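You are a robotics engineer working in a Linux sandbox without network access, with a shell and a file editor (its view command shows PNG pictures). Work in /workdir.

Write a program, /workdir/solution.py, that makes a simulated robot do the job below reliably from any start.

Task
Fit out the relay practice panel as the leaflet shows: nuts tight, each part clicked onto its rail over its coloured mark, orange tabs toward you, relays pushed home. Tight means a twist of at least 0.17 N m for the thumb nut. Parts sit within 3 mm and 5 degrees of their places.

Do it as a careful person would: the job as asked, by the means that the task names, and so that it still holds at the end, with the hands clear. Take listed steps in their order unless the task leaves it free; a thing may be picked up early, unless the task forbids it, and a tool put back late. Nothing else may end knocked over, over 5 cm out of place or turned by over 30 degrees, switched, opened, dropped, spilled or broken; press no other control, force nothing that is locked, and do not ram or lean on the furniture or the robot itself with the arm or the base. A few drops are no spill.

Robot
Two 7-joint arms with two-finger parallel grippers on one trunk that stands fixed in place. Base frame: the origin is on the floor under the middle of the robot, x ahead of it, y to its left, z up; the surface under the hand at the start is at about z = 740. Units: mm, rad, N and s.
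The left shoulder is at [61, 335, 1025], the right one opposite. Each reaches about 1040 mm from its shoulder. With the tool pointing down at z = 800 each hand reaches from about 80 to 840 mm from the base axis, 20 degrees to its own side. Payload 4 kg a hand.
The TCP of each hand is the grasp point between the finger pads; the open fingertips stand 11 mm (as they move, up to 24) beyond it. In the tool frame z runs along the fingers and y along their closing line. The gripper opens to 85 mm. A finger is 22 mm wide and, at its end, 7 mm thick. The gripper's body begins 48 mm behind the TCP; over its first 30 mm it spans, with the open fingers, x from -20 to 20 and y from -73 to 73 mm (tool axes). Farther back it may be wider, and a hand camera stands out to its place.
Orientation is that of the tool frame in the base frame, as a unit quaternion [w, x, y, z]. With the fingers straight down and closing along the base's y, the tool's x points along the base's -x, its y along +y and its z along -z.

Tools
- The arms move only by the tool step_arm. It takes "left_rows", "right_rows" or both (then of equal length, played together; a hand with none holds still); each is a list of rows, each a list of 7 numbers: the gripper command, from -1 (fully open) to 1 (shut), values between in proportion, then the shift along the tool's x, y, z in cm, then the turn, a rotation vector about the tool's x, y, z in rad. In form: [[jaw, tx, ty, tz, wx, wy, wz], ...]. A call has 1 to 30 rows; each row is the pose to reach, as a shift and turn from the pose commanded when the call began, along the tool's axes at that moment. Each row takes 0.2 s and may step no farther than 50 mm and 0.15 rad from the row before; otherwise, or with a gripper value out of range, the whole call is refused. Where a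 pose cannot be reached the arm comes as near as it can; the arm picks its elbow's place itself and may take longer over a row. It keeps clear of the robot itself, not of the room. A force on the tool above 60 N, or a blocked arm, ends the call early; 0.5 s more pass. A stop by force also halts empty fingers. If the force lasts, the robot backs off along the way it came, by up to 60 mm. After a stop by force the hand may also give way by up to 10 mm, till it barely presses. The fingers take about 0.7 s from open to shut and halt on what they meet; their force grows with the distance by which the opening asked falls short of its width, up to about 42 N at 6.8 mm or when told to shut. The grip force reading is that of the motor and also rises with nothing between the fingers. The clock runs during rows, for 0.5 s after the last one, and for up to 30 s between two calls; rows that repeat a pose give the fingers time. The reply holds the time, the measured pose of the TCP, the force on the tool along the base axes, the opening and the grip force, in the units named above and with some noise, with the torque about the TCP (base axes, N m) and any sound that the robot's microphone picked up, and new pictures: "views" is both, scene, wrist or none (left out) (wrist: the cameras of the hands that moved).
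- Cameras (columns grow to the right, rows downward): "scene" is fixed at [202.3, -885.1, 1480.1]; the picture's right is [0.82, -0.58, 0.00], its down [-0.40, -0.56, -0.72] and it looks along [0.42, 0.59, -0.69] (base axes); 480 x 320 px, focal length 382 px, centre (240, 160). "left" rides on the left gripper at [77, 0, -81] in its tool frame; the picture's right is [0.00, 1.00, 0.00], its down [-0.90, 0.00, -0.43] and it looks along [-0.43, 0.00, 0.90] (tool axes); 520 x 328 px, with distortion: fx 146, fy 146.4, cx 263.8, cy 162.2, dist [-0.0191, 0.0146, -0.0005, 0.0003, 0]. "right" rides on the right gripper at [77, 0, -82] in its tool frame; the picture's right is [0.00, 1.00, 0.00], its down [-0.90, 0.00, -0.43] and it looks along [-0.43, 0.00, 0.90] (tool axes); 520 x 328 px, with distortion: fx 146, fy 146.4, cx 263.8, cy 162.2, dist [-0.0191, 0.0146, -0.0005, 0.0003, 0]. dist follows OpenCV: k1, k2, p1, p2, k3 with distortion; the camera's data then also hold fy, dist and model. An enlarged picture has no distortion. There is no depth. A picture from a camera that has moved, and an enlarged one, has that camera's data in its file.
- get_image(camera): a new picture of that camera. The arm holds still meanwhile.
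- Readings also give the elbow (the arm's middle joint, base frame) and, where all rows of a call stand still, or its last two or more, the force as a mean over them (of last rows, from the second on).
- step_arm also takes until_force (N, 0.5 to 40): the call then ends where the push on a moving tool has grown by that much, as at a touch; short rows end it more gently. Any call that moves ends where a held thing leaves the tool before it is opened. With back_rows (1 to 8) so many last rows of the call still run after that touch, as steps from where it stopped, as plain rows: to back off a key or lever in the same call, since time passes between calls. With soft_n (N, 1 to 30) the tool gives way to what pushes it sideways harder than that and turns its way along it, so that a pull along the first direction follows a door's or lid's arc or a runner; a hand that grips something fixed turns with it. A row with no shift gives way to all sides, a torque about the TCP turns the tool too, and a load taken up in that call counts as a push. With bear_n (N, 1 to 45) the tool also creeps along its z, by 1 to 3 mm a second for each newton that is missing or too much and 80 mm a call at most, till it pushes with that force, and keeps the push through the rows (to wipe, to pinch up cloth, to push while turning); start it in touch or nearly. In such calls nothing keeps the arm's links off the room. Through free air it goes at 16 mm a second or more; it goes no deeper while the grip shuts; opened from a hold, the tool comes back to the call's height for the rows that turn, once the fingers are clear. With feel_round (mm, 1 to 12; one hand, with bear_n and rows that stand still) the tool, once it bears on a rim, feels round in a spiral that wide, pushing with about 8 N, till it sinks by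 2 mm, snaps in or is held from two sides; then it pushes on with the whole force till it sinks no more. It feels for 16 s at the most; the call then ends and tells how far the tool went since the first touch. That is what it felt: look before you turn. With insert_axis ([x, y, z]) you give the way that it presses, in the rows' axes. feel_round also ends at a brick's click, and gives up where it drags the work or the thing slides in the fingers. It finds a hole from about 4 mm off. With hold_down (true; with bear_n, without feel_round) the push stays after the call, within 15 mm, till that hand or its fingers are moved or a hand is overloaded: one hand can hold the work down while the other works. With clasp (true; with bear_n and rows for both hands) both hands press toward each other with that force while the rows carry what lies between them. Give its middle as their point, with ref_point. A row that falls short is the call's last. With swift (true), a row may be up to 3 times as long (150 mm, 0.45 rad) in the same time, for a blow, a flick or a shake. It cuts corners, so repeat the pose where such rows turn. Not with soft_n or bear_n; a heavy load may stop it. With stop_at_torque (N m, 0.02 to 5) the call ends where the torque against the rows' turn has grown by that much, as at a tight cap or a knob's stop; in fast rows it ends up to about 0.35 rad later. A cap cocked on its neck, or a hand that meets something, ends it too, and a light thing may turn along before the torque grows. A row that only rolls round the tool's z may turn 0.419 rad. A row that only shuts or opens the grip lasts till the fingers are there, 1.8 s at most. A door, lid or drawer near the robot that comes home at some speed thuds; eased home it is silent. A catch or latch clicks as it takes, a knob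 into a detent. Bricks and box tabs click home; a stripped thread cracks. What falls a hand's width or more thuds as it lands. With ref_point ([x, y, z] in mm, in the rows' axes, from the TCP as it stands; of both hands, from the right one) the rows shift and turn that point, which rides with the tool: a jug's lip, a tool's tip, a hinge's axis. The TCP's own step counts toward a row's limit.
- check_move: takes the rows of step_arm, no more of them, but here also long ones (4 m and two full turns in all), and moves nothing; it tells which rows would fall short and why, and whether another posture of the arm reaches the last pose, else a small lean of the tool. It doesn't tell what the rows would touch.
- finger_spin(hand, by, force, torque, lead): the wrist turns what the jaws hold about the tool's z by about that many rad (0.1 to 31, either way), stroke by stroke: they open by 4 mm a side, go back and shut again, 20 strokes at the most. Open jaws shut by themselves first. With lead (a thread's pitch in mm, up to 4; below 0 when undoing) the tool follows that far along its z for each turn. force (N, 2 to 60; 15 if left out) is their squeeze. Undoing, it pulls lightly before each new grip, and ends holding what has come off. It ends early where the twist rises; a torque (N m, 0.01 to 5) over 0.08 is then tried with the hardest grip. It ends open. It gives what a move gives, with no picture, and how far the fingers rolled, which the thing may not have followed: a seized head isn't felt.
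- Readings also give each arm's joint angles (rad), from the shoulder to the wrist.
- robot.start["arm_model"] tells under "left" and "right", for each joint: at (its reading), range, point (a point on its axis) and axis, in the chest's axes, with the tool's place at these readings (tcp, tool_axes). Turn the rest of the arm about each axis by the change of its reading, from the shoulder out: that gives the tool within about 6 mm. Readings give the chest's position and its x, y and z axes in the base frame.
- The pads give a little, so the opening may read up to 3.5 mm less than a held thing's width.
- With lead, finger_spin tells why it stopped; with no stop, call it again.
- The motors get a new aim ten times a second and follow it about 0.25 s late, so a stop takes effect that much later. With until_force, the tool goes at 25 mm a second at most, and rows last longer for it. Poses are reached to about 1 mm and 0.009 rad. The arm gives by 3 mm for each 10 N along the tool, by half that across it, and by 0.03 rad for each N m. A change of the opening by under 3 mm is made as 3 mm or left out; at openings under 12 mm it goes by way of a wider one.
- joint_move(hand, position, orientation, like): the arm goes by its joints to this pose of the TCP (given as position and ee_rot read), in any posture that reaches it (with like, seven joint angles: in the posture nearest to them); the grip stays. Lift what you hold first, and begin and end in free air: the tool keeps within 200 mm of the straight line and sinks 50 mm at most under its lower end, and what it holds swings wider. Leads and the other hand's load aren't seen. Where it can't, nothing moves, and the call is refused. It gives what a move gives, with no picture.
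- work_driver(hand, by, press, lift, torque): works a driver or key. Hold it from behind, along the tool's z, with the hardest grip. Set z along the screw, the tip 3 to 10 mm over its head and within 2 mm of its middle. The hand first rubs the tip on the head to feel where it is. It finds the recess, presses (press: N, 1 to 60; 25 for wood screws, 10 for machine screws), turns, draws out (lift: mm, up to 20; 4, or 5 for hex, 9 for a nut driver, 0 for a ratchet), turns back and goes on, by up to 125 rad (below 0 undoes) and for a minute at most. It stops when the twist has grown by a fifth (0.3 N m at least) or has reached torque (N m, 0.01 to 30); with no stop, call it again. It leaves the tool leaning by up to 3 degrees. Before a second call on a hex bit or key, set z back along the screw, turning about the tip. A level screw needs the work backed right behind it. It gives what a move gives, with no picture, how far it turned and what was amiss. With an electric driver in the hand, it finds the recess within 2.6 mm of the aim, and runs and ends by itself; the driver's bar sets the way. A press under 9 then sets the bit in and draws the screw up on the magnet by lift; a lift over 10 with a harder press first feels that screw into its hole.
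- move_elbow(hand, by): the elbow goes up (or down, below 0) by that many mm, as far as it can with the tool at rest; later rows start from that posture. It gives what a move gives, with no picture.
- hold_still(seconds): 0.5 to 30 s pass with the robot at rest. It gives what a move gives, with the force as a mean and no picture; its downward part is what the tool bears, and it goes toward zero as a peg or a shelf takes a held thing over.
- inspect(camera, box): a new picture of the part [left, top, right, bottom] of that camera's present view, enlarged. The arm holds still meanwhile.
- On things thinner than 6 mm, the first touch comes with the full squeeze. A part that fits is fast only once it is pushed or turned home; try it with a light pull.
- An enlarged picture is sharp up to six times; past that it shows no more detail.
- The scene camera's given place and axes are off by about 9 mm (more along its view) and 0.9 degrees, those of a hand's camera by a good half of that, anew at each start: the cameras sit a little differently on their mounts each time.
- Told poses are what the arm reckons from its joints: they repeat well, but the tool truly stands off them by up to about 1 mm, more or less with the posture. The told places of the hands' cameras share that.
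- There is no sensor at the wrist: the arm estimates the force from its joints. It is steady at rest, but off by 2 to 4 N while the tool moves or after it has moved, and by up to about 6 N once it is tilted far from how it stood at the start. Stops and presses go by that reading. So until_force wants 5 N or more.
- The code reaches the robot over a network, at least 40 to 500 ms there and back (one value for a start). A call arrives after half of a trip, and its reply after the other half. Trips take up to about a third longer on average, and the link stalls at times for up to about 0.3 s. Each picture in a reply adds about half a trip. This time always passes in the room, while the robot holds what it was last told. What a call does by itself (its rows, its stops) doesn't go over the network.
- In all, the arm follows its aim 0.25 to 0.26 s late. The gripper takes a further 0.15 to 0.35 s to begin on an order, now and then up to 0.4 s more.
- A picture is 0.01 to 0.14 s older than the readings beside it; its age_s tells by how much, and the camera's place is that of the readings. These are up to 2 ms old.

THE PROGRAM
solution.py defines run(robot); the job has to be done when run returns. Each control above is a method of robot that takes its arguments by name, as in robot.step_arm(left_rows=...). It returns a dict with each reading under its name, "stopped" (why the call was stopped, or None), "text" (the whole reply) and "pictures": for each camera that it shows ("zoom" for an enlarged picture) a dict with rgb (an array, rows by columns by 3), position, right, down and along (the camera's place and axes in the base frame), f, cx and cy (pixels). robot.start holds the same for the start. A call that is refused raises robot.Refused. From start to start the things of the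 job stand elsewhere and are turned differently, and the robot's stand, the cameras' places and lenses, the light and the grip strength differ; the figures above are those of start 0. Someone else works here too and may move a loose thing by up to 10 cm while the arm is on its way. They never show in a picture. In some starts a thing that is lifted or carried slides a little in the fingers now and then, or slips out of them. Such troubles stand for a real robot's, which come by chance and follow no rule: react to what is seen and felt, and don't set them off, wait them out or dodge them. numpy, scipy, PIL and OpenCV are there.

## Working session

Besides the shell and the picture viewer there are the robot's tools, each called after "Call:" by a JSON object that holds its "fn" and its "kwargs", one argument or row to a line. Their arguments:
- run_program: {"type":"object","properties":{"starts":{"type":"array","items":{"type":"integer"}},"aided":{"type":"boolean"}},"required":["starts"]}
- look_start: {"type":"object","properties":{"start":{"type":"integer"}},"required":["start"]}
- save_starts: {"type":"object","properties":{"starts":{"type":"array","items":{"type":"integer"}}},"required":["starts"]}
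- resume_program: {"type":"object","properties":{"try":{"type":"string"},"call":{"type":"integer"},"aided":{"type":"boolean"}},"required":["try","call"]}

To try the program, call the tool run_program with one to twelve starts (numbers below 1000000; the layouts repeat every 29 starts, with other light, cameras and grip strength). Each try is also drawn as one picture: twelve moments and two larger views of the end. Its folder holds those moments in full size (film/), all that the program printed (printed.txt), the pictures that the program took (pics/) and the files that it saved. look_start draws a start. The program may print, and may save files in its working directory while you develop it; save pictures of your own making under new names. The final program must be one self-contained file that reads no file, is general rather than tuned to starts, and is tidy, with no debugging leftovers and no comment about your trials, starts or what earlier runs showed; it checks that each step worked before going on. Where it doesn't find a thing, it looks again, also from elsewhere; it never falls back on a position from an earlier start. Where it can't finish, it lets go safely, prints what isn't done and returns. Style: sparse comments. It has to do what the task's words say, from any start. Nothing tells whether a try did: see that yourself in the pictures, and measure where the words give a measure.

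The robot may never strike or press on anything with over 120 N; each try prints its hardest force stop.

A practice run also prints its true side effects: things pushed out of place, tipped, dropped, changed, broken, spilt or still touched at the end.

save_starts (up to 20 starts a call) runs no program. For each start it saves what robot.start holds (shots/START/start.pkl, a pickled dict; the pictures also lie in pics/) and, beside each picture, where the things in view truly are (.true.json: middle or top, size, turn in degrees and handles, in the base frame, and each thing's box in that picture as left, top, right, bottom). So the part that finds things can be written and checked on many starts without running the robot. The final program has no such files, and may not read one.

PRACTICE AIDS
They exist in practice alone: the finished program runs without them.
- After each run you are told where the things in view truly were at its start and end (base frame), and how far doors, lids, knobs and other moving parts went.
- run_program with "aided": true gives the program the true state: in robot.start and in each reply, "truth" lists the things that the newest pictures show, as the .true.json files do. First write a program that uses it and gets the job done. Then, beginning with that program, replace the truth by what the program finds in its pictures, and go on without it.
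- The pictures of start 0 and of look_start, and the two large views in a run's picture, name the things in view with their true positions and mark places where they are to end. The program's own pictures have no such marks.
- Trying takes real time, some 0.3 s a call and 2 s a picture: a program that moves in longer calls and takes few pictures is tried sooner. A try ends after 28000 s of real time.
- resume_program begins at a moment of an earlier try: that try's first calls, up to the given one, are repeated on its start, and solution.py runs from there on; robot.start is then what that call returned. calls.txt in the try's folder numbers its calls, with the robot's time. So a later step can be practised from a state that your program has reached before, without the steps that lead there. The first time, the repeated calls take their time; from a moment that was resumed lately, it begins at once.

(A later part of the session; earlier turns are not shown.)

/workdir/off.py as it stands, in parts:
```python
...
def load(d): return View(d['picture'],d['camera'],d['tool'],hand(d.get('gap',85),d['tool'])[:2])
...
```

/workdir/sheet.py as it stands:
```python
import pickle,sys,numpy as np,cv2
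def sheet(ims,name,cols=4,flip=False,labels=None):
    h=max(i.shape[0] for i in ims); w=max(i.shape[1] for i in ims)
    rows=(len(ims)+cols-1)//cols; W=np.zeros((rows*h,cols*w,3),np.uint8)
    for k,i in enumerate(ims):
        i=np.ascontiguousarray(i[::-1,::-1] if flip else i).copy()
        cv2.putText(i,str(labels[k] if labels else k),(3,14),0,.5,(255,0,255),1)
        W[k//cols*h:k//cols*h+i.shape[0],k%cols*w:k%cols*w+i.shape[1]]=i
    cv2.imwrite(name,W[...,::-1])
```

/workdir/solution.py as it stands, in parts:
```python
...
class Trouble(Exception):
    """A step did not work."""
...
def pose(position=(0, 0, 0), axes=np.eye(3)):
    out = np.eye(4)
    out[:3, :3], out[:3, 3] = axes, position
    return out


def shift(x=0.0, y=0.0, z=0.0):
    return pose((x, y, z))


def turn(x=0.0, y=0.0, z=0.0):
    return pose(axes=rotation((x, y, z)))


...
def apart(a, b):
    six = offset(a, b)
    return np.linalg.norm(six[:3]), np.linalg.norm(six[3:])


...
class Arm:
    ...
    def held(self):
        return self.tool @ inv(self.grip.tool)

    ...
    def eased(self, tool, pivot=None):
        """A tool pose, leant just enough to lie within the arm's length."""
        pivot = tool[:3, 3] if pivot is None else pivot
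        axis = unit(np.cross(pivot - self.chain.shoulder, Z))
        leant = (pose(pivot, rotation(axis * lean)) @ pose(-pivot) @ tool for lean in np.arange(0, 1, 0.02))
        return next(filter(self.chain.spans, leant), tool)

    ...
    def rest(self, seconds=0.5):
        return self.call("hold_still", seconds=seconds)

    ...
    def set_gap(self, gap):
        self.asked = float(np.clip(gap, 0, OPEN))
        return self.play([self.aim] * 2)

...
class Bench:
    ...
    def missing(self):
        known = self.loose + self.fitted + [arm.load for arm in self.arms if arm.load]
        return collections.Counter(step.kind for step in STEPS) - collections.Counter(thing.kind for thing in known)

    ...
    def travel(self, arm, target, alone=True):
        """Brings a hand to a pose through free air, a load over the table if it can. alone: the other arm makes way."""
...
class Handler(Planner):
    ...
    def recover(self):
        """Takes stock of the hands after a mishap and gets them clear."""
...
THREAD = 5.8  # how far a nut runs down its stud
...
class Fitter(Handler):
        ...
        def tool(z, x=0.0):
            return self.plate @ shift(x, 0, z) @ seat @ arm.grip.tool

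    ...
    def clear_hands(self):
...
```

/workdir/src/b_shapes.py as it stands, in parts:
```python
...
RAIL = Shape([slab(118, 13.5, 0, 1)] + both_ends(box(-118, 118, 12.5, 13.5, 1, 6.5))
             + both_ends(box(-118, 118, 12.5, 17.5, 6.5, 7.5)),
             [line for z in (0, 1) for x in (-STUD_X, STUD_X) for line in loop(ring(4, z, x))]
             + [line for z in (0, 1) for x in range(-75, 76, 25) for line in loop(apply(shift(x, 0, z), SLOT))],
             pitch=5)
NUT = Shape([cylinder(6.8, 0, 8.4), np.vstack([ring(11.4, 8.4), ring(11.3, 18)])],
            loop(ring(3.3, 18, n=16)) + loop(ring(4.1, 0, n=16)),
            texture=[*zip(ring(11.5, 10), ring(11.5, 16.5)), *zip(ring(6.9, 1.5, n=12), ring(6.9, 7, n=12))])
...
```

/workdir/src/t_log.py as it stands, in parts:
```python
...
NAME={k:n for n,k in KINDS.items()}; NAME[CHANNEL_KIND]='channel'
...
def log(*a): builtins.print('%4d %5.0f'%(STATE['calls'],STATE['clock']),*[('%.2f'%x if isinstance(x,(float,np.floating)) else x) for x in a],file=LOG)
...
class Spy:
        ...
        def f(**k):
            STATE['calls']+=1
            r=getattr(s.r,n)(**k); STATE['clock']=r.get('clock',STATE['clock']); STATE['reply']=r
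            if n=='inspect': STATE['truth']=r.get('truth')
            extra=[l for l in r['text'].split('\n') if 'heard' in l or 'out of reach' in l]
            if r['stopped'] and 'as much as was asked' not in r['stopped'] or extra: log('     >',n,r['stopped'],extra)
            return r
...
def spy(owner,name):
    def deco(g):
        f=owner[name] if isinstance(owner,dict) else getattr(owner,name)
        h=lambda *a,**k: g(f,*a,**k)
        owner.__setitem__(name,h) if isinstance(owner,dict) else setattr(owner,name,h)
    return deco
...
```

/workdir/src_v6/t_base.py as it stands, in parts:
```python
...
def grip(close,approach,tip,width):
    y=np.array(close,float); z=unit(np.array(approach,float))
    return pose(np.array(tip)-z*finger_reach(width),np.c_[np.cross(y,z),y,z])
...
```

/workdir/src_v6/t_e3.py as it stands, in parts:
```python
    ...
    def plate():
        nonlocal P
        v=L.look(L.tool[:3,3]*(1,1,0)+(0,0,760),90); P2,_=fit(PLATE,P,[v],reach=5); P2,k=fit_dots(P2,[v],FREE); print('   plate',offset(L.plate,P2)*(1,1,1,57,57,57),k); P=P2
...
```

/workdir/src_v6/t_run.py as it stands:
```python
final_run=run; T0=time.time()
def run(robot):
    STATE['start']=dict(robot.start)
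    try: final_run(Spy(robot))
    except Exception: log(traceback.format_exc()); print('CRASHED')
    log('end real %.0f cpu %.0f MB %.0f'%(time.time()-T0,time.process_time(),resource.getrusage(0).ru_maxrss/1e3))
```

```bash
cd /workdir && cp solution.py solution_v6_clean.py.bak && cat > src/t_nuts.py <<'EOF'


DROP=dict(n=0,searches=0); rng=np.random.default_rng(int(time.time()*1000)%100000)
@spy(Fitter,'tighten')
def _(f,b,nut,r): nut.frame=nut.frame@shift(z=THREAD); return True
class GiveUp(Exception): pass
@spy(Fitter,'search')
def _(f,b,*p):
    DROP['searches']+=1
    if DROP['searches']>14: raise GiveUp()
    f(b,*p)
    if b.missing(): DROP['searches']+=3
@spy(Fitter,'seat')
def _(f,b,a,s):
    if DROP['n']:
        DROP['n']-=1
        spot=shift(rng.uniform(-90,90),rng.uniform(-70,70),rng.uniform(50,100))@pose(axes=s[:3,:3])
        b.travel(a,a.eased(b.plate@spot@a.grip.tool@turn(x=rng.uniform(-.5,.5))@turn(y=rng.uniform(-.3,.3))))
        b.last_place=a.held[:3,3]; log('DROP',NAME[a.load.kind],b.last_place)
        a.set_gap(a.gap+20); a.load=None; a.rest(1); return False
    return f(b,a,s)
@spy(Fitter,'fit_part')
def _(f,b,st):
    if st.kind.shape not in (RAIL,NUT): raise Trouble('test over')
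    DROP.update(n=3*(st.kind.shape is NUT),searches=0)
    try: return f(b,st)
    except (GiveUp,Trouble,Lost) as e:
        log('GIVE UP',st.name,e); b.recover(); b.clear_hands()
        if st.kind.shape is RAIL: raise Trouble('rail')
        if not b.missing()[st.kind]: b.loose.remove(min((t for t in b.loose if t.kind is st.kind),key=lambda t:apart(t.frame,b.plate)[0]))
        DROP.setdefault('lost',collections.Counter()).update(b.missing())
@spy(Fitter,'missing')
def _(f,b): return f(b)-DROP.get('lost',collections.Counter())
EOF
./mk.sh src/t_log.py src/t_nuts.py src/t_run.py; cat tr.sh lg.sh; cat src/b_shapes.py | sed -n 1,211p
```

```text
#!/bin/bash
for d in "$@"; do echo "== $d $(tail -1 $d/log.txt)"; awk '/=====/{part=$4" "$5} /TROUBLE|push False|SHIFTED|GUISE|PRESS ON TOP|set_aside|stock: missing \[.+\]|Traceback/{print part": "$0}' $d/log.txt | sed 's/ real//; s/@.*persist/@/; s/  */ /g' | cut -c1-${W:-170} | head -${N:-14}; done
#!/bin/bash
awk -v a=$2 -v b=$3 '$1>=a && $1<=b' runs/$1/log.txt | sed 's/@.*persist/@/; s/  */ /g; s/\[ /[/g; s/ \]/]/g' | cut -c1-${W:-190}


# ---------------------------------------------------------------- shapes

def hull_planes(corners):
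    return np.unique(ConvexHull(corners).equations.round(5), axis=0)


def hull_edges(corners):
    hull = ConvexHull(corners)
    for face, neighbours in enumerate(hull.neighbors):
        for k, other in enumerate(neighbours):
            if other > face and hull.equations[face, :3] @ hull.equations[other, :3] < 0.94:
                yield corners[np.delete(hull.simplices[face], k)]


def loop(points):
    points = np.array(points, float)
    return list(zip(points, np.roll(points, -1, axis=0)))


def along_lines(lines, pitch):
    """Points spread along line segments, with their tangents."""
    points, tangents = [np.zeros((0, 3))], [np.zeros((0, 3))]
    for a, b in np.array(lines, float):
        n = max(1, round(np.linalg.norm(b - a) / pitch))
        points.append(a + np.outer((np.arange(n) + 0.5) / n, b - a))
        tangents.append(np.tile(unit(b - a), (n, 1)))
    return np.vstack(points), np.vstack(tangents)


class Shape:
    """A union of convex solids, with points on its edges, on further visible lines and on the run of a fine texture."""

    def __init__(self, solids, lines=(), pitch=2.0, texture=()):
        planes = [hull_planes(solid) for solid in solids]
        self.planes = np.vstack(planes)
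        self.firsts = np.cumsum([0] + [len(p) for p in planes[:-1]])
        self.solids, self.lines = solids, list(lines)
        self.corners = np.vstack(solids)
        self.middle = (self.corners.min(0) + self.corners.max(0)) / 2
        self.radius = np.linalg.norm(self.corners - self.middle, axis=1).max()
        points, tangents = along_lines([e for solid in solids for e in hull_edges(solid)], pitch)
        u = unit(np.cross(tangents, (0.31, 0.53, 0.79)))
        v = np.cross(tangents, u)
        filled = np.mean([self.distance(points + a * u + b * v) < 0 for a, b, _ in ring(0.3, 0, n=36)], axis=0)
        crease = (abs(filled - 0.5) > 0.04) & (filled < 0.95)
        drawn, drawn_tangents = along_lines(lines, pitch)
        self.points = np.vstack([points[crease], drawn])
        self.tangents = np.vstack([tangents[crease], drawn_tangents])
        self.skin = np.vstack([self.corners, points[::2]])
        self.texture = along_lines(texture, pitch)

    def distance(self, points):
        """A lower bound of the distance to the surface; negative inside."""
        heights = points @ self.planes[:, :3].T + self.planes[:, 3]
        return np.maximum.reduceat(heights, self.firsts, axis=1).min(axis=1)

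    def hides(self, eye, points, grow=-0.15):
        near = points @ self.planes[:, :3].T + self.planes[:, 3] - grow
        far = self.planes[:, :3] @ eye + self.planes[:, 3] - grow
        cross = near / (near - far + 1e-9)
        enter = np.where(near > 0, np.where(far > 0, 2, cross), 0)
        leave = np.where((near <= 0) & (far > 0), cross, 1)
        return (np.maximum.reduceat(enter, self.firsts, axis=1)
                < np.minimum.reduceat(leave, self.firsts, axis=1)).any(axis=1)


def clearance(shape, frame, others):
    """The least distance between a shape and a list of (shape, pose), counted up to 30 mm."""
    least = 30.0
    for other, other_frame in others:
        relative = inv(frame) @ other_frame
        if shape.distance(apply(relative, other.middle[None]))[0] < other.radius + least:
            least = min(least, shape.distance(apply(relative, other.skin)).min(),
                        other.distance(apply(inv(relative), shape.skin)).min())
    return least


@functools.lru_cache(1)
def assembly(*things):
    """The plate with these things on it, as one shape."""
    solids = [apply(thing.frame, solid) for thing in things for solid in thing.shape.solids]
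    return Shape(PLATE.solids + solids, PLATE.lines, pitch=6)


def clashes(shape, frame, others):
    """Whether a shape cuts into one of the others, or takes the very place of one about as large."""
    return clearance(shape, frame, others) < -5 or any(
        np.linalg.norm(apply(frame, shape.middle) - apply(other_frame, other.middle)) < 8
        for other, other_frame in others if 0.8 < other.radius / shape.radius < 1.25)


def room(bodies, obstacles):
    return min(clearance(*body, obstacles) for body in bodies)


def lowest(bodies):
    return min(apply(frame, shape.corners)[:, 2].min() for shape, frame in bodies)


def prism(half_x, profile):
    return np.array([(x, y, z) for x in (-half_x, half_x) for y, z in profile], float)


def slab(half_x, half_y, z0, z1):
    return box(-half_x, half_x, -half_y, half_y, z0, z1)


def cylinder(radius, z0, z1, x=0.0, y=0.0):
    return np.vstack([ring(radius, z0, x, y), ring(radius, z1, x, y)])


def both_ends(solid):
    return [solid, solid * (1, -1, 1)]


def feet(half_x, half_y):
    return both_ends(prism(half_x, [(18.2, FOOT), (18.2, 3), (20.5, 0), (half_y, 0), (half_y, FOOT)]))


def screws(radius, z, xs, y):
    return [line for x in xs for end in (-y, y) for line in loop(ring(radius, z, x, end, n=8))]


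def base_shape(half_x, lines=()):
    grooves = [((-10, y, SOCKET), (10, y, SOCKET)) for y in (-13.1, 13.1)]
    return Shape(feet(half_x, 36.9) + [slab(half_x, 36.9, FOOT, 16.8), slab(half_x, 26, 16.8, 26.8),
                                       slab(half_x, 15, 26.8, SOCKET), box(-5, 5, -43, -36.9, 1.2, 3.6)],
                 grooves + list(lines))


def finger_reach(gap):
    """How far the fingertips stand beyond the TCP."""
    return np.sqrt(57.5 ** 2 - (gap / 2 - 5.7) ** 2) - 33


@functools.lru_cache(None)
def gripper_shape(gap):
    y, z = gap / 2, finger_reach(gap)
    pad = box(-11, 11, y, y + 7.5, z - 38, z)
    finger = prism(11, [(y + 7, z - 16), (y + 12, z - 22), (y + 15, z - 38), (y + 7, z - 38)])
    links = prism(19.6, [(y + 1, z - 38), (y + 15, z - 36), (y + 31.5, z - 47), (62 + y * 0.28, -60),
                         (68, -72 - gap / 4), (7, -95), (5, -72)])
    return Shape(both_ends(pad) + both_ends(finger) + both_ends(links), pitch=4)


def hand(gap, tool):
    return [(gripper_shape(round(gap)), tool), (PALM, tool), (WRIST, tool)]


PALM = Shape([slab(38, 43, -145, -64)], pitch=5)
WRIST = Shape([np.vstack([box(55, 100, -22, 22, -115, -70), box(30, 31, -12, 12, -135, -110)]),
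               box(-62, 80, -46, 46, -180, -140), box(-62, -38, -20, 20, -140, -90), slab(46, 46, -350, -180)], pitch=6)

TABLE = 740.0
FOOT = 7.7
SOCKET = 28.8
PLATE_TOP = 20.0
STRIP = 3.0
STUD_TOP = 20.0
STUD_X, RAIL_Y = 108.0, 47.0
PIN_X, PIN_ROWS = 6.6, np.array([-6.9, 0.3, 5.3, 9.4])
PIN_LENGTH = 6.0
REST_TOP = 16.0

# x, y, half width and half length of the coloured marks
MARKS = {
    "circuit breaker": [(-70, RAIL_Y, 9, 40)],
    "earth bar": [(66, RAIL_Y, 8, 33)],
    "red block": [(-19.6, RAIL_Y, 6, 33)],
    "grey block": [(-6.5, RAIL_Y, 6, 33), (6.5, RAIL_Y, 6, 33)],
    "blue block": [(19.6, RAIL_Y, 6, 33)],
    "narrow black base": [(-68, -RAIL_Y, 11.5, 37)],
    "blue base": [(-25, -RAIL_Y, 11.5, 37)],
    "wide black base": [(21, -RAIL_Y, 15, 37)],
    "grey base": [(68, -RAIL_Y, 15, 37)],
}
STUDS = list(itertools.product((-STUD_X, STUD_X), (RAIL_Y, -RAIL_Y)))
DOT_PITCH = 5.5
DOTS = np.array([(i, j, 0) for i in range(-21, 22) for j in range(-16, 17)]) * DOT_PITCH

PLATE = Shape([slab(125, 100, -PLATE_TOP, 0)] + both_ends(box(-120, 120, RAIL_Y - 12, RAIL_Y + 12, 0, STRIP)),
              [line for marks in MARKS.values() for mark in marks for line in loop(rectangle(*mark, 0))], pitch=4)
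STUD = Shape([slab(3, 3, 0, STUD_TOP)])
SLOT = [(x + 6.5 * np.sign(x), y, 0) for x, y, _ in apply(turn(z=PI / 10 + 0.01), ring(2.5, 0, n=10))]
RAIL = Shape([slab(118, 13.5, 0, 1)] + both_ends(box(-118, 118, 12.5, 13.5, 1, 6.5))
             + both_ends(box(-118, 118, 12.5, 17.5, 6.5, 7.5)),
             [line for z in (0, 1) for x in (-STUD_X, STUD_X) for line in loop(ring(4, z, x))]
             + [line for z in (0, 1) for x in range(-75, 76, 25) for line in loop(apply(shift(x, 0, z), SLOT))],
             pitch=5)
NUT = Shape([cylinder(6.8, 0, 8.4), np.vstack([ring(11.4, 8.4), ring(11.3, 18)])],
            loop(ring(3.3, 18, n=16)) + loop(ring(4.1, 0, n=16)),
            texture=[*zip(ring(11.5, 10), ring(11.5, 16.5)), *zip(ring(6.9, 1.5, n=12), ring(6.9, 7, n=12))])
BREAKER = Shape(feet(8.75, 40) + [slab(8.75, 40, FOOT, 49.6), slab(8.75, 22.3, 49.6, 67.8),
                                  box(-5.8, 5.8, -15.6, -8.2, 67.8, 76.5)],
                loop(rectangle(0, 15, 7.5, 3.2, 67.8)) + screws(4.5, 49.6, [0], 31))
EARTH_BAR = Shape(feet(7.9, 28.2) + [slab(7.9, 28.2, FOOT, 25.3), slab(4.5, 25.9, 25.3, 35.7)],
                  [line for y in (4.35, 13.05, 21.75) for line in screws(3.6, 35.7, [0], y)])
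BLOCK = Shape(feet(6, 25) + [prism(6, [(s * y, z) for s in (-1, 1) for y, z in ((25, FOOT), (25, 33.8), (17, 45.9))])])
NARROW_BASE = base_shape(11.25)
WIDE_BASE = base_shape(14.6, screws(2.9, 26.8, (-10.5, -3.5, 3.5, 10.5), 20.5) + screws(2.9, 16.8, (-7, 0, 7), 31.5))
AMBER_RELAY = Shape([slab(10.55, 13.4, 0, 35.5)], pitch=1.5)
CLEAR_RELAY = Shape([slab(10.3, 13.25, 0, 35.5)],
                    loop(rectangle(0, 0, 10.3, 13.25, 6.2)) + loop(rectangle(0, 10.55, 9.3, 2.6, 35.5))
                    + 3 * [line for x in (-6.1, 6.1) for line in loop(rectangle(x, 10.9, 1.1, 0.85, 35.5))], pitch=1.5)
TIMER = Shape([slab(10.65, 13.75, 0, 45.6), cylinder(8.2, 45.6, 50.6, y=-4)], loop(rectangle(0, 10, 9, 2.5, 45.6)), 1.5)
CHANNEL = Shape([slab(114.5, 20, 0, 5)] + both_ends(box(-114.5, 114.5, 11, 20, 5, 11)), pitch=5)
RAIL_REST = Shape([box(x - 6, x + 6, -62, 62, 0, REST_TOP) for x in (-70, 70)] + [slab(64, 6, 0, 6)], pitch=5)
LEAFLET = Shape([prism(210, [(0, 0), (148, 260), (160, 254), (15, 0)])[:, (1, 0, 2)],
                 box(0, 190, -210, 210, 0, 3)], pitch=5)
```

Call:
{"fn": "run_program", "kwargs": {
  "starts": [60,69,49,43,37,32],
  "aided": true
}}

```text
start 60: the program ran to its end; ended at 2377 s after 1243 calls; force stops 0; side effects: kit nut11 is still touched; picture: runs/033_start60/film.png
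truly, at the start (base frame, mm): perforated plate middle [572.0, 91.0, 760.0], turned 83.0 degrees; mounting rail middle [525.0, 290.0, 760.0], turned 0.0 degrees; mounting rail middle [525.0, 360.0, 760.0], turned 0.0 degrees; thumb nut middle [406.0, 204.0, 749.0], turned -56.0 degrees; thumb nut middle [448.0, 590.0, 749.0], turned 161.0 degrees; thumb nut middle [502.0, 472.0, 749.0], turned -159.0 degrees; thumb nut middle [610.0, 489.0, 749.0], turned -69.0 degrees; wide black relay base middle [398.0, -367.0, 754.0], turned -97.0 degrees; narrow black relay base middle [400.0, 75.0, 751.0], turned -131.0 degrees; grey relay base middle [480.0, -252.0, 754.0], turned -2.0 degrees; blue relay base middle [427.0, -143.0, 751.0], turned -21.0 degrees; circuit breaker middle [672.0, 424.0, 778.0], turned -118.0 degrees; earth bar middle [419.0, 517.0, 748.0], turned -87.0 degrees; grey terminal block middle [625.0, -232.0, 746.0], turned -16.0 degrees; blue terminal block middle [703.0, -265.0, 746.0], turned -31.0 degrees; red terminal block middle [811.0, -172.0, 746.0], turned -169.0 degrees
truly, at the end (base frame, mm): perforated plate middle [572.0, 91.0, 760.0], turned 83.0 degrees; mounting rail middle [618.0, 85.0, 767.0], turned -97.0 degrees; mounting rail middle [524.0, 98.0, 767.0], turned -97.0 degrees; thumb nut middle [527.0, 110.0, 774.0], turned -94.0 degrees; thumb nut middle [623.0, 116.0, 776.0], turned -6.0 degrees; thumb nut middle [535.0, 151.0, 773.0], turned -132.0 degrees; thumb nut middle [401.0, 453.0, 1007.0], turned 148.0 degrees; wide black relay base middle [398.0, -367.0, 754.0], turned -97.0 degrees; narrow black relay base middle [400.0, 75.0, 751.0], turned -131.0 degrees; grey relay base middle [480.0, -252.0, 754.0], turned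 -2.0 degrees; blue relay base middle [427.0, -143.0, 751.0], turned -21.0 degrees; circuit breaker middle [672.0, 424.0, 778.0], turned -118.0 degrees; earth bar middle [419.0, 517.0, 748.0], turned -87.0 degrees; grey terminal block middle [625.0, -232.0, 746.0], turned -16.0 degrees; blue terminal block middle [703.0, -265.0, 746.0], turned -31.0 degrees; red terminal block middle [811.0, -172.0, 746.0], turned -169.0 degrees
CRASHED

start 69: the program ran to its end; ended at 964 s after 700 calls; force stops 0; side effects: kit nut01 is still touched; picture: runs/033_start69/film.png
truly, at the start (base frame, mm): perforated plate middle [599.0, -8.0, 760.0], turned -10.0 degrees; mounting rail middle [562.0, 204.0, 760.0], turned 5.0 degrees; mounting rail middle [556.0, 274.0, 760.0], turned 5.0 degrees; thumb nut middle [566.0, 414.0, 749.0], turned -141.0 degrees; thumb nut middle [486.0, 510.0, 749.0], turned 103.0 degrees; thumb nut middle [403.0, 275.0, 749.0], turned 104.0 degrees; thumb nut middle [399.0, 123.0, 749.0], turned 111.0 degrees; wide black relay base middle [464.0, -382.0, 754.0], turned 30.0 degrees; narrow black relay base middle [404.0, -118.0, 751.0], turned 15.0 degrees; grey relay base middle [478.0, -486.0, 754.0], turned -154.0 degrees; blue relay base middle [396.0, -436.0, 751.0], turned -4.0 degrees; circuit breaker middle [708.0, 334.0, 778.0], turned -79.0 degrees; earth bar middle [483.0, 430.0, 748.0], turned -149.0 degrees; grey terminal block middle [680.0, -335.0, 746.0], turned -125.0 degrees; blue terminal block middle [681.0, -497.0, 746.0], turned -160.0 degrees; red terminal block middle [814.0, -242.0, 746.0], turned 1.0 degrees
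truly, at the end (base frame, mm): perforated plate middle [608.0, -9.0, 760.0], turned -63.0 degrees; mounting rail middle [566.0, -31.0, 767.0], turned -63.0 degrees; mounting rail middle [650.0, 12.0, 767.0], turned -63.0 degrees; thumb nut middle [566.0, 414.0, 749.0], turned -141.0 degrees; thumb nut middle [398.0, 444.0, 1009.0], turned 2.0 degrees; thumb nut middle [403.0, 275.0, 749.0], turned 104.0 degrees; thumb nut middle [399.0, 123.0, 749.0], turned 111.0 degrees; wide black relay base middle [464.0, -382.0, 754.0], turned 30.0 degrees; narrow black relay base middle [404.0, -118.0, 751.0], turned 15.0 degrees; grey relay base middle [478.0, -486.0, 754.0], turned -154.0 degrees; blue relay base middle [396.0, -436.0, 751.0], turned -4.0 degrees; circuit breaker middle [708.0, 334.0, 778.0], turned -79.0 degrees; earth bar middle [483.0, 430.0, 748.0], turned -149.0 degrees; grey terminal block middle [680.0, -335.0, 746.0], turned -125.0 degrees; blue terminal block middle [681.0, -497.0, 746.0], turned -160.0 degrees; red terminal block middle [814.0, -242.0, 746.0], turned 1.0 degrees
CRASHED

start 49: the program ran to its end; ended at 1829 s after 1103 calls; force stops 0; side effects: none; picture: runs/033_start49/film.png
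truly, at the start (base frame, mm): perforated plate middle [669.0, -40.0, 760.0], turned 89.0 degrees; mounting rail middle [623.0, 143.0, 760.0], turned -3.0 degrees; mounting rail middle [627.0, 213.0, 760.0], turned -3.0 degrees; thumb nut middle [502.0, 376.0, 749.0], turned 22.0 degrees; thumb nut middle [818.0, 307.0, 749.0], turned 42.0 degrees; thumb nut middle [678.0, 408.0, 749.0], turned 96.0 degrees; thumb nut middle [477.0, 279.0, 749.0], turned 83.0 degrees; wide black relay base middle [660.0, -571.0, 754.0], turned -123.0 degrees; narrow black relay base middle [495.0, 1.0, 751.0], turned -144.0 degrees; grey relay base middle [508.0, -309.0, 754.0], turned 78.0 degrees; blue relay base middle [769.0, -550.0, 751.0], turned -17.0 degrees; circuit breaker middle [717.0, 300.0, 778.0], turned -115.0 degrees; earth bar middle [582.0, 321.0, 748.0], turned 161.0 degrees; grey terminal block middle [500.0, -415.0, 746.0], turned -166.0 degrees; blue terminal block middle [738.0, -303.0, 746.0], turned -173.0 degrees; red terminal block middle [821.0, -400.0, 746.0], turned 133.0 degrees
truly, at the end (base frame, mm): perforated plate middle [656.0, -41.0, 760.0], turned 94.0 degrees; mounting rail middle [609.0, -44.0, 767.0], turned -86.0 degrees; mounting rail middle [703.0, -38.0, 767.0], turned -86.0 degrees; thumb nut middle [675.0, 159.0, 751.0], turned 61.0 degrees; thumb nut middle [601.0, 63.0, 779.0], turned -154.0 degrees; thumb nut middle [710.0, -145.0, 779.0], turned -159.0 degrees; thumb nut middle [617.0, -152.0, 779.0], turned 113.0 degrees; wide black relay base middle [660.0, -571.0, 754.0], turned -123.0 degrees; narrow black relay base middle [493.0, 1.0, 751.0], turned -146.0 degrees; grey relay base middle [508.0, -309.0, 754.0],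 turned 78.0 degrees; blue relay base middle [769.0, -550.0, 751.0], turned -17.0 degrees; circuit breaker middle [717.0, 300.0, 778.0], turned -115.0 degrees; earth bar middle [582.0, 321.0, 748.0], turned 161.0 degrees; grey terminal block middle [500.0, -415.0, 746.0], turned -166.0 degrees; blue terminal block middle [738.0, -303.0, 746.0], turned -173.0 degrees; red terminal block middle [821.0, -400.0, 746.0], turned 133.0 degrees
Stopped: test over. Not done: fit the circuit breaker; fit the earth bar; fit the red block; fit the grey block; fit the grey block; fit the blue block; fit the narrow black base; fit the blue base; fit the wide black base; fit the grey base; fit the clear relay; fit the clear relay; fit the amber relay; fit the timer; turn the orange tabs toward the robot

start 43: the program ran to its end; ended at 879 s after 465 calls; force stops 0; side effects: none; picture: runs/033_start43/film.png
truly, at the start (base frame, mm): perforated plate middle [471.0, -6.0, 760.0], turned -68.0 degrees; mounting rail middle [468.0, 212.0, 760.0], turned 0.0 degrees; mounting rail middle [468.0, 282.0, 760.0], turned 0.0 degrees; thumb nut middle [326.0, 405.0, 749.0], turned 101.0 degrees; thumb nut middle [531.0, 461.0, 749.0], turned 51.0 degrees; thumb nut middle [320.0, 204.0, 749.0], turned 174.0 degrees; thumb nut middle [377.0, 437.0, 749.0], turned -158.0 degrees; wide black relay base middle [360.0, -312.0, 754.0], turned -106.0 degrees; narrow black relay base middle [377.0, -480.0, 751.0], turned -174.0 degrees; grey relay base middle [296.0, -416.0, 754.0], turned 0.0 degrees; blue relay base middle [415.0, -219.0, 751.0], turned 13.0 degrees; circuit breaker middle [487.0, 361.0, 778.0], turned -101.0 degrees; earth bar middle [699.0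, 300.0, 748.0], turned -137.0 degrees; grey terminal block middle [552.0, -340.0, 746.0], turned -173.0 degrees; blue terminal block middle [558.0, -412.0, 746.0], turned 83.0 degrees; red terminal block middle [648.0, -473.0, 746.0], turned 76.0 degrees
truly, at the end (base frame, mm): perforated plate middle [471.0, -6.0, 760.0], turned -68.0 degrees; mounting rail middle [514.0, 11.0, 767.0], turned 112.0 degrees; mounting rail middle [468.0, 282.0, 760.0], turned 0.0 degrees; thumb nut middle [326.0, 405.0, 749.0], turned 101.0 degrees; thumb nut middle [531.0, 461.0, 749.0], turned 51.0 degrees; thumb nut middle [320.0, 204.0, 749.0], turned 174.0 degrees; thumb nut middle [377.0, 437.0, 749.0], turned -158.0 degrees; wide black relay base middle [360.0, -312.0, 754.0], turned -106.0 degrees; narrow black relay base middle [377.0, -480.0, 751.0], turned -174.0 degrees; grey relay base middle [296.0, -416.0, 754.0], turned 0.0 degrees; blue relay base middle [415.0, -219.0, 751.0], turned 13.0 degrees; circuit breaker middle [487.0, 361.0, 778.0], turned -101.0 degrees; earth bar middle [699.0, 300.0, 748.0], turned -137.0 degrees; grey terminal block middle [552.0, -340.0, 746.0], turned -173.0 degrees; blue terminal block middle [558.0, -412.0, 746.0], turned 83.0 degrees; red terminal block middle [648.0, -473.0, 746.0], turned 76.0 degrees
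Stopped: rail. Not done: fit the rail; fit the thumb nut; fit the thumb nut; fit the thumb nut; fit the thumb nut; fit the circuit breaker; fit the earth bar; fit the red block; fit the grey block; fit the grey block; fit the blue block; fit the narrow black base; fit the blue base; fit the wide black base; fit the grey base; fit the clear relay; fit the clear relay; fit the amber relay; fit the timer; turn the orange tabs toward the robot

start 37: the program ran to its end; ended at 1967 s after 1027 calls; force stops 0; side effects: none; picture: runs/033_start37/film.png
truly, at the start (base frame, mm): perforated plate middle [447.0, -76.0, 760.0], turned -178.0 degrees; mounting rail middle [471.0, 114.0, 760.0], turned 21.0 degrees; mounting rail middle [445.0, 179.0, 760.0], turned 21.0 degrees; thumb nut middle [420.0, 375.0, 749.0], turned 78.0 degrees; thumb nut middle [468.0, 372.0, 749.0], turned 171.0 degrees; thumb nut middle [294.0, 186.0, 749.0], turned 59.0 degrees; thumb nut middle [484.0, 438.0, 749.0], turned -97.0 degrees; wide black relay base middle [339.0, -506.0, 754.0], turned 86.0 degrees; narrow black relay base middle [593.0, -478.0, 751.0], turned -4.0 degrees; grey relay base middle [352.0, -237.0, 754.0], turned -116.0 degrees; blue relay base middle [415.0, -376.0, 751.0], turned 158.0 degrees; circuit breaker middle [449.0, 276.0, 778.0], turned -91.0 degrees; earth bar middle [671.0, 203.0, 748.0], turned 113.0 degrees; grey terminal block middle [625.0, -146.0, 746.0], turned 99.0 degrees; blue terminal block middle [331.0, -348.0, 746.0], turned -51.0 degrees; red terminal block middle [661.0, -539.0, 746.0], turned -176.0 degrees
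truly, at the end (base frame, mm): perforated plate middle [448.0, -76.0, 760.0], turned -178.0 degrees; mounting rail middle [447.0, -29.0, 767.0], turned -178.0 degrees; mounting rail middle [449.0, -123.0, 767.0], turned 2.0 degrees; thumb nut middle [558.0, -119.0, 779.0], turned 145.0 degrees; thumb nut middle [464.0, -29.0, 775.0], turned -63.0 degrees; thumb nut middle [554.0, -25.0, 779.0], turned 47.0 degrees; thumb nut middle [338.0, -34.0, 779.0], turned -80.0 degrees; wide black relay base middle [339.0, -506.0, 754.0], turned 86.0 degrees; narrow black relay base middle [593.0, -478.0, 751.0], turned -4.0 degrees; grey relay base middle [352.0, -237.0, 754.0], turned -116.0 degrees; blue relay base middle [415.0, -376.0, 751.0], turned 158.0 degrees; circuit breaker middle [449.0, 276.0, 778.0], turned -91.0 degrees; earth bar middle [671.0, 203.0, 748.0], turned 113.0 degrees; grey terminal block middle [625.0, -146.0, 746.0], turned 99.0 degrees; blue terminal block middle [331.0, -348.0, 746.0], turned -51.0 degrees; red terminal block middle [661.0, -539.0, 746.0], turned -176.0 degrees
Stopped: test over. Not done: fit the circuit breaker; fit the earth bar; fit the red block; fit the grey block; fit the grey block; fit the blue block; fit the narrow black base; fit the blue base; fit the wide black base; fit the grey base; fit the clear relay; fit the clear relay; fit the amber relay; fit the timer; turn the orange tabs toward the robot

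start 32: the program ran to its end; ended at 1541 s after 967 calls; force stops 0; side effects: none; picture: runs/033_start32/film.png
truly, at the start (base frame, mm): perforated plate middle [505.0, -6.0, 760.0], turned -94.0 degrees; mounting rail middle [492.0, 203.0, 760.0], turned -9.0 degrees; mounting rail middle [503.0, 272.0, 760.0], turned -9.0 degrees; thumb nut middle [334.0, 420.0, 749.0], turned -169.0 degrees; thumb nut middle [317.0, 522.0, 749.0], turned 29.0 degrees; thumb nut middle [352.0, 277.0, 749.0], turned -157.0 degrees; thumb nut middle [504.0, 432.0, 749.0], turned 41.0 degrees; wide black relay base middle [346.0, -129.0, 754.0], turned -15.0 degrees; narrow black relay base middle [568.0, -202.0, 751.0], turned 108.0 degrees; grey relay base middle [388.0, -468.0, 754.0], turned 149.0 degrees; blue relay base middle [420.0, -224.0, 751.0], turned -176.0 degrees; circuit breaker middle [534.0, 350.0, 778.0], turned -88.0 degrees; earth bar middle [598.0, 410.0, 748.0], turned -92.0 degrees; grey terminal block middle [635.0, -186.0, 746.0], turned -29.0 degrees; blue terminal block middle [552.0, -475.0, 746.0], turned 11.0 degrees; red terminal block middle [395.0, -331.0, 746.0], turned -14.0 degrees
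truly, at the end (base frame, mm): perforated plate middle [504.0, -5.0, 760.0], turned -94.0 degrees; mounting rail middle [458.0, -2.0, 767.0], turned -94.0 degrees; mounting rail middle [551.0, -9.0, 767.0], turned 86.0 degrees; thumb nut middle [522.0, -18.0, 769.0], turned 110.0 degrees; thumb nut middle [488.0, -40.0, 770.0], turned 19.0 degrees; thumb nut middle [558.0, 99.0, 779.0], turned 177.0 degrees; thumb nut middle [487.0, -90.0, 769.0], turned -21.0 degrees; wide black relay base middle [346.0, -129.0, 754.0], turned -15.0 degrees; narrow black relay base middle [568.0, -202.0, 751.0], turned 108.0 degrees; grey relay base middle [388.0, -468.0, 754.0], turned 149.0 degrees; blue relay base middle [420.0, -224.0, 751.0], turned -176.0 degrees; circuit breaker middle [534.0, 350.0, 778.0], turned -88.0 degrees; earth bar middle [598.0, 410.0, 748.0], turned -92.0 degrees; grey terminal block middle [635.0, -186.0, 746.0], turned -29.0 degrees; blue terminal block middle [552.0, -475.0, 746.0], turned 11.0 degrees; red terminal block middle [395.0, -331.0, 746.0], turned -14.0 degrees
CRASHED
```

```bash
cd /workdir; for s in 60 69 32; do echo == $s; grep -n -A25 "Traceback" runs/033_start$s/log.txt | tail -14 | cut -c1-160; done; echo; ./tr.sh runs/033_start43
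```

```text
== 60
519-    try: final_run(Spy(robot))
520-         ~~~~~~~~~^^^^^^^^^^^^
521-  File "solution.py", line 2192, in run
522-    jobs[0][1]()
523-    ~~~~~~~~~~^^
524-  File "solution.py", line 2226, in <lambda>
525-    h=lambda *a,**k: g(f,*a,**k)
526-                     ~^^^^^^^^^^
527-  File "solution.py", line 2359, in _
528-    if not b.missing()[st.kind]: b.loose.remove(min((t for t in b.loose if t.kind is st.kind),key=lambda t:apart(t.frame,b.plate)[0]))
529-                                                ~~~^^^^^^^^^^^^^^^^^^^^^^^^^^^^^^^^^^^^^^^^^^^^^^^^^^^^^^^^^^^^^^^^^^^^^^^^^^^^^^^^^^
530-ValueError: min() iterable argument is empty
531-
532-1243  2377 end real 2605 cpu 588 MB 264
== 69
451-    try: final_run(Spy(robot))
452-         ~~~~~~~~~^^^^^^^^^^^^
453-  File "solution.py", line 2192, in run
454-    jobs[0][1]()
455-    ~~~~~~~~~~^^
456-  File "solution.py", line 2226, in <lambda>
457-    h=lambda *a,**k: g(f,*a,**k)
458-                     ~^^^^^^^^^^
459-  File "solution.py", line 2359, in _
460-    if not b.missing()[st.kind]: b.loose.remove(min((t for t in b.loose if t.kind is st.kind),key=lambda t:apart(t.frame,b.plate)[0]))
461-                                                ~~~^^^^^^^^^^^^^^^^^^^^^^^^^^^^^^^^^^^^^^^^^^^^^^^^^^^^^^^^^^^^^^^^^^^^^^^^^^^^^^^^^^
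462-ValueError: min() iterable argument is empty
463-
464- 700   964 end real 1217 cpu 157 MB 263
== 32
300-    try: final_run(Spy(robot))
301-         ~~~~~~~~~^^^^^^^^^^^^
302-  File "solution.py", line 2192, in run
303-    jobs[0][1]()
304-    ~~~~~~~~~~^^
305-  File "solution.py", line 2226, in <lambda>
306-    h=lambda *a,**k: g(f,*a,**k)
307-                     ~^^^^^^^^^^
308-  File "solution.py", line 2359, in _
309-    if not b.missing()[st.kind]: b.loose.remove(min((t for t in b.loose if t.kind is st.kind),key=lambda t:apart(t.frame,b.plate)[0]))
310-                                                ~~~^^^^^^^^^^^^^^^^^^^^^^^^^^^^^^^^^^^^^^^^^^^^^^^^^^^^^^^^^^^^^^^^^^^^^^^^^^^^^^^^^^
311-ValueError: min() iterable argument is empty
312-
313- 967  1541 end real 1898 cpu 529 MB 263

== runs/033_start43  465   878 end real 988 cpu 213 MB 264
rail: 156 250 TROUBLE something has been moved @ advance fetch pick
rail: 173 287 TROUBLE something has been moved @ advance fetch pick
rail: 190 327 TROUBLE something has been moved @ advance fetch pick
rail: 211 378 TROUBLE something has been moved @ advance fetch pick
rail: 232 423 TROUBLE something has been moved @ advance fetch pick
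rail: 272 497 TROUBLE something has been moved @ advance fetch pick
rail: 285 524 TROUBLE something has been moved @ advance fetch pick
rail: 298 550 TROUBLE something has been moved @ advance fetch pick
rail: 311 576 TROUBLE something has been moved @ advance fetch pick
rail: 324 602 TROUBLE something has been moved @ advance fetch pick
rail: 337 627 TROUBLE something has been moved @ advance fetch pick
rail: 350 653 TROUBLE something has been moved @ advance fetch pick
rail: 363 678 TROUBLE something has been moved @ advance fetch pick
rail: 376 704 TROUBLE something has been moved @ advance fetch pick
```

```bash
cd /workdir && ./lg.sh 033_start43 0 300 | grep -v "identify \[.*\] [2-9] \|identify \[.*\] 1[0-9] " | head -90; cat off.py
```

```text
 44 37 search_plate [472.1 -5. 762.3] -67.52 0.78
 59 64 mount [-1.2 -2.3 4.8] [470.3 -5.7 759.9] -67.65 0.42
 76 93 mount [4.6 2.8 10.4] [472.1 -6.3 757.6] -67.60 0.88
 76 93 identify [490. -288.] 1 -> channel 0.51 [486.4 -289.4 745.5] [0.] 0.3s
 76 93 identify [490. -288.] 1 -> None 0.8s
 76 93 identify [464. 218.] 1 -> None 0.3s
 76 93 identify [464. 218.] 1 -> rail 0.37 [470.3 210.9 759.7] [0.] 0.8s
 76 93 identify [452. 286.] 1 -> None 0.3s
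 76 93 identify [452. 286.] 1 -> rail 0.44 [470. 281.8 759.7] [0.] 0.4s
 145 229 identify [646. -466.] 1 -> red block 0.72 [647.9 -472.4 746.] [0.] 0.3s
 149 234 stock: missing []
 151 239 ===== rail real 310 cpu 67
 153 242 pick rail [470.3 210.9 759.7] left y[0 1 0] z[0. 0. -1.] w35 cost 0.80 room 11.00
 156 250 TROUBLE something has been moved @ advance fetch pick
 167 267 tumbled thumb nut [534. 464. 758.] -> None 2.0s
 171 278 tumbled thumb nut [320. 204. 758.] -> None 1.9s
 171 278 stock: missing []
 171 278 pick rail [470.3 210.9 759.7] left y[0 1 0] z[0. 0. -1.] w35 cost 0.80 room 11.00
 173 287 TROUBLE something has been moved @ advance fetch pick
 184 304 tumbled thumb nut [536. 606. 758.] -> None 2.1s
 184 304 identify [511.6 624.] 1 -> None 0.3s
 188 317 tumbled thumb nut [320. 204. 758.] -> None 2.0s
 188 317 stock: missing []
 188 317 pick rail [470.3 210.9 759.7] left y[0 1 0] z[0. 0. -1.] w35 cost 0.80 room 11.00
 190 327 TROUBLE something has been moved @ advance fetch pick
 201 345 tumbled thumb nut [536. 604. 758.] -> None 2.1s
 201 345 identify [511.2 627.6] 1 -> None 0.3s
 205 357 tumbled thumb nut [534. 462. 758.] -> None 2.0s
 209 367 tumbled thumb nut [322. 204. 758.] -> None 2.1s
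 209 367 stock: missing []
 209 367 pick rail [470.3 210.9 759.7] left y[0 1 0] z[0. 0. -1.] w35 cost 0.80 room 11.00
 211 378 TROUBLE something has been moved @ advance fetch pick
 222 394 tumbled thumb nut [536. 460. 758.] -> None 2.0s
 226 405 tumbled thumb nut [324. 410. 758.] -> None 2.1s
 230 413 tumbled thumb nut [322. 204. 758.] -> None 2.0s
 230 413 stock: missing []
 230 413 pick rail [470.3 210.9 759.7] left y[0 1 0] z[0. 0. -1.] w35 cost 0.80 room 11.00
 232 423 TROUBLE something has been moved @ advance fetch pick
 243 439 tumbled thumb nut [322. 204. 758.] -> None 1.9s
 243 439 stock: missing []
 243 439 pick rail [470.3 210.9 759.7] left y[0 1 0] z[0. 0. -1.] w35 cost 0.80 room 11.00
 250 457 take [0.3 -0.2 0.2 0.1 0.1 0.1] gap 34.80 F [-0.8 0. -0.6]
 253 461 held [-1.2 0.4 2.4 -0. 0.1 -0.2] 0.63
 253 461 seat left y[0 1 0] z[-0. -0. -1.] w35
 256 466 held [-0.1 0.2 -0. -0. -0. -0.1] 0.61
 260 471 held [-0. 0.1 -0. -0. -0. -0.1] 0.56
 263 477 touch [0.5 0.1 -0.1 -0.2 0. -0.3] F [-1. -1.5 1.]
 267 480 SEATED [0.3 0.1 -0. -0. -0. -0.4] 0.75
 267 480 ===== rail real 588 cpu 135
 270 491 pick rail [470. 281.8 759.7] left y[0 1 0] z[0. 0. -1.] w35 cost 0.80 room 11.00
 272 497 TROUBLE something has been moved @ advance fetch pick
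 283 514 tumbled thumb nut [376. 442. 758.] -> None 2.4s
 283 514 stock: missing []
 283 514 pick rail [470. 281.8 759.7] left y[0 1 0] z[0. 0. -1.] w35 cost 0.80 room 11.00
 285 524 TROUBLE something has been moved @ advance fetch pick
 296 540 tumbled thumb nut [378. 440. 758.] -> None 2.1s
 296 540 stock: missing []
 296 540 pick rail [470. 281.8 759.7] left y[0 1 0] z[0. 0. -1.] w35 cost 0.80 room 11.00
 298 550 TROUBLE something has been moved @ advance fetch pick
import pickle,time,glob,sys
exec(''.join(open(f).read() for f in sorted(glob.glob('/workdir/src/[a-h]_*.py'))))
from sheet import sheet
np.set_printoptions(precision=2,suppress=True,linewidth=200)
def load(d): return View(d['picture'],d['camera'],d['tool'],hand(d.get('gap',85),d['tool'])[:2])
def draw(v,items,im=None,k=1):
    im=cv2.resize(v.rgb,None,fx=k,fy=k,interpolation=cv2.INTER_CUBIC) if im is None else im
    for s,T in items:
        for u in v.edges(s,T)[1]: cv2.circle(im,tuple(((u+.5)*k-.5).round().astype(int)),0,(0,255,0),-1)
    return im
import json
def pic(run,n,E,name='left',s=0,gap=85):
    f=glob.glob(f'/workdir/runs/{run}/pics/{n:03d}_zoom.json')[0]; p=json.load(open(f)); p['rgb']=cv2.imread(f[:-4]+'png')[...,::-1].copy()
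    st=pickle.load(open(f'/workdir/shots/{s}/start.pkl','rb'))
    class R: start=st
    a=Arm(R,name); told=told_pose(p); tool=told@inv(a.mount)
    return View(p,told@E,tool,hand(gap,tool)[:2])
def ortho(v,T,o,a,b,ha,hb,k=6,grid=5):
    A=np.arange(-ha*k,ha*k+1)/k; B=np.arange(hb*k,-hb*k-1,-1)/k
    im=sample(v.rgb,v.project(apply(T,np.array(o,float)+A[None,:,None]*np.array(a)+B[:,None,None]*np.array(b)))).copy()
    for i in np.nonzero(A%grid==0)[0]:
        for j in np.nonzero(B%grid==0)[0]: cv2.circle(im,(int(i),int(j)),1,(255,0,255) if A[i]==0 or B[j]==0 else (0,255,0),-1)
    return im
def survey(s):
    cal=pickle.load(open(f'runs/cal{s}.pkl','rb')); D=pickle.load(open(f'runs/008_start{s}/data.pkl','rb')); vs=[]
    for n,d in D['survey']:
        v=load(d); v.camera=v.camera@cal[n]; v.arm=n; vs.append(v)
    return vs,cal['left_plate'],D['truth']
def prep(vs):
    for n in ('left','right'):
        my=[v for v in vs if v.arm==n]; w=wood_tint(my[1::3])
        for v in my: v.wood=w
NAME={k:n for n,k in KINDS.items()}
def records(run,files=6):
    out=[]
    for n in sorted(glob.glob(f'/workdir/runs/{run}/data*.pkl'))[:files]:
        f=open(n,'rb')
        while True:
            try: out.append(pickle.load(f))
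            except EOFError: break
    return out
def V(d):
    v=View(dict(rgb=cv2.imdecode(d['png'],1),f=d['f'],cx=d['c'][0]+.5,cy=d['c'][1]+.5),d['camera'],d['tool'],hand(d['gap'],d['tool'])[:2]+[(globals()[n],f) for n,f in d['blockers']],d['wood']); v.truth=d['truth']; v.n=d['n']; v.gap=d['gap']; return v
def grid(ims,name='v/a.png',cols=3):
    h,w=max(i.shape[0] for i in ims),max(i.shape[1] for i in ims); W=np.zeros(((len(ims)+cols-1)//cols*h,min(cols,len(ims))*w,3),np.uint8)
    for k,i in enumerate(ims): W[k//cols*h:k//cols*h+i.shape[0],k%cols*w:k%cols*w+i.shape[1]]=i
    cv2.imwrite('/workdir/'+name,W[...,::-1])
def bench(run):
    d=[d for t,d in records(run) if t=='bench'][0]
    class R: start=d['start']
    b=(globals().get('Fitter') or globals().get('Planner') or Bench)(R); b.plate=d['plate']; b.top=d['top']; b.fixtures=[(globals()[n],f) for n,f in d['fixtures']]; b.loose=[]
    for n,f,v,l in d['loose']: t=Thing(KINDS[n],f,l); t.votes=v; b.loose.append(t)
    for a,(e,w) in zip(b.arms,d['arms']): a.mount_error=e; a.wood=w; a.tool=a.aim=a.home; a.joints=a.chain.solve(a.home)
    b.truth=d['start'].get('truth'); return b
cv2.setNumThreads(1)
```

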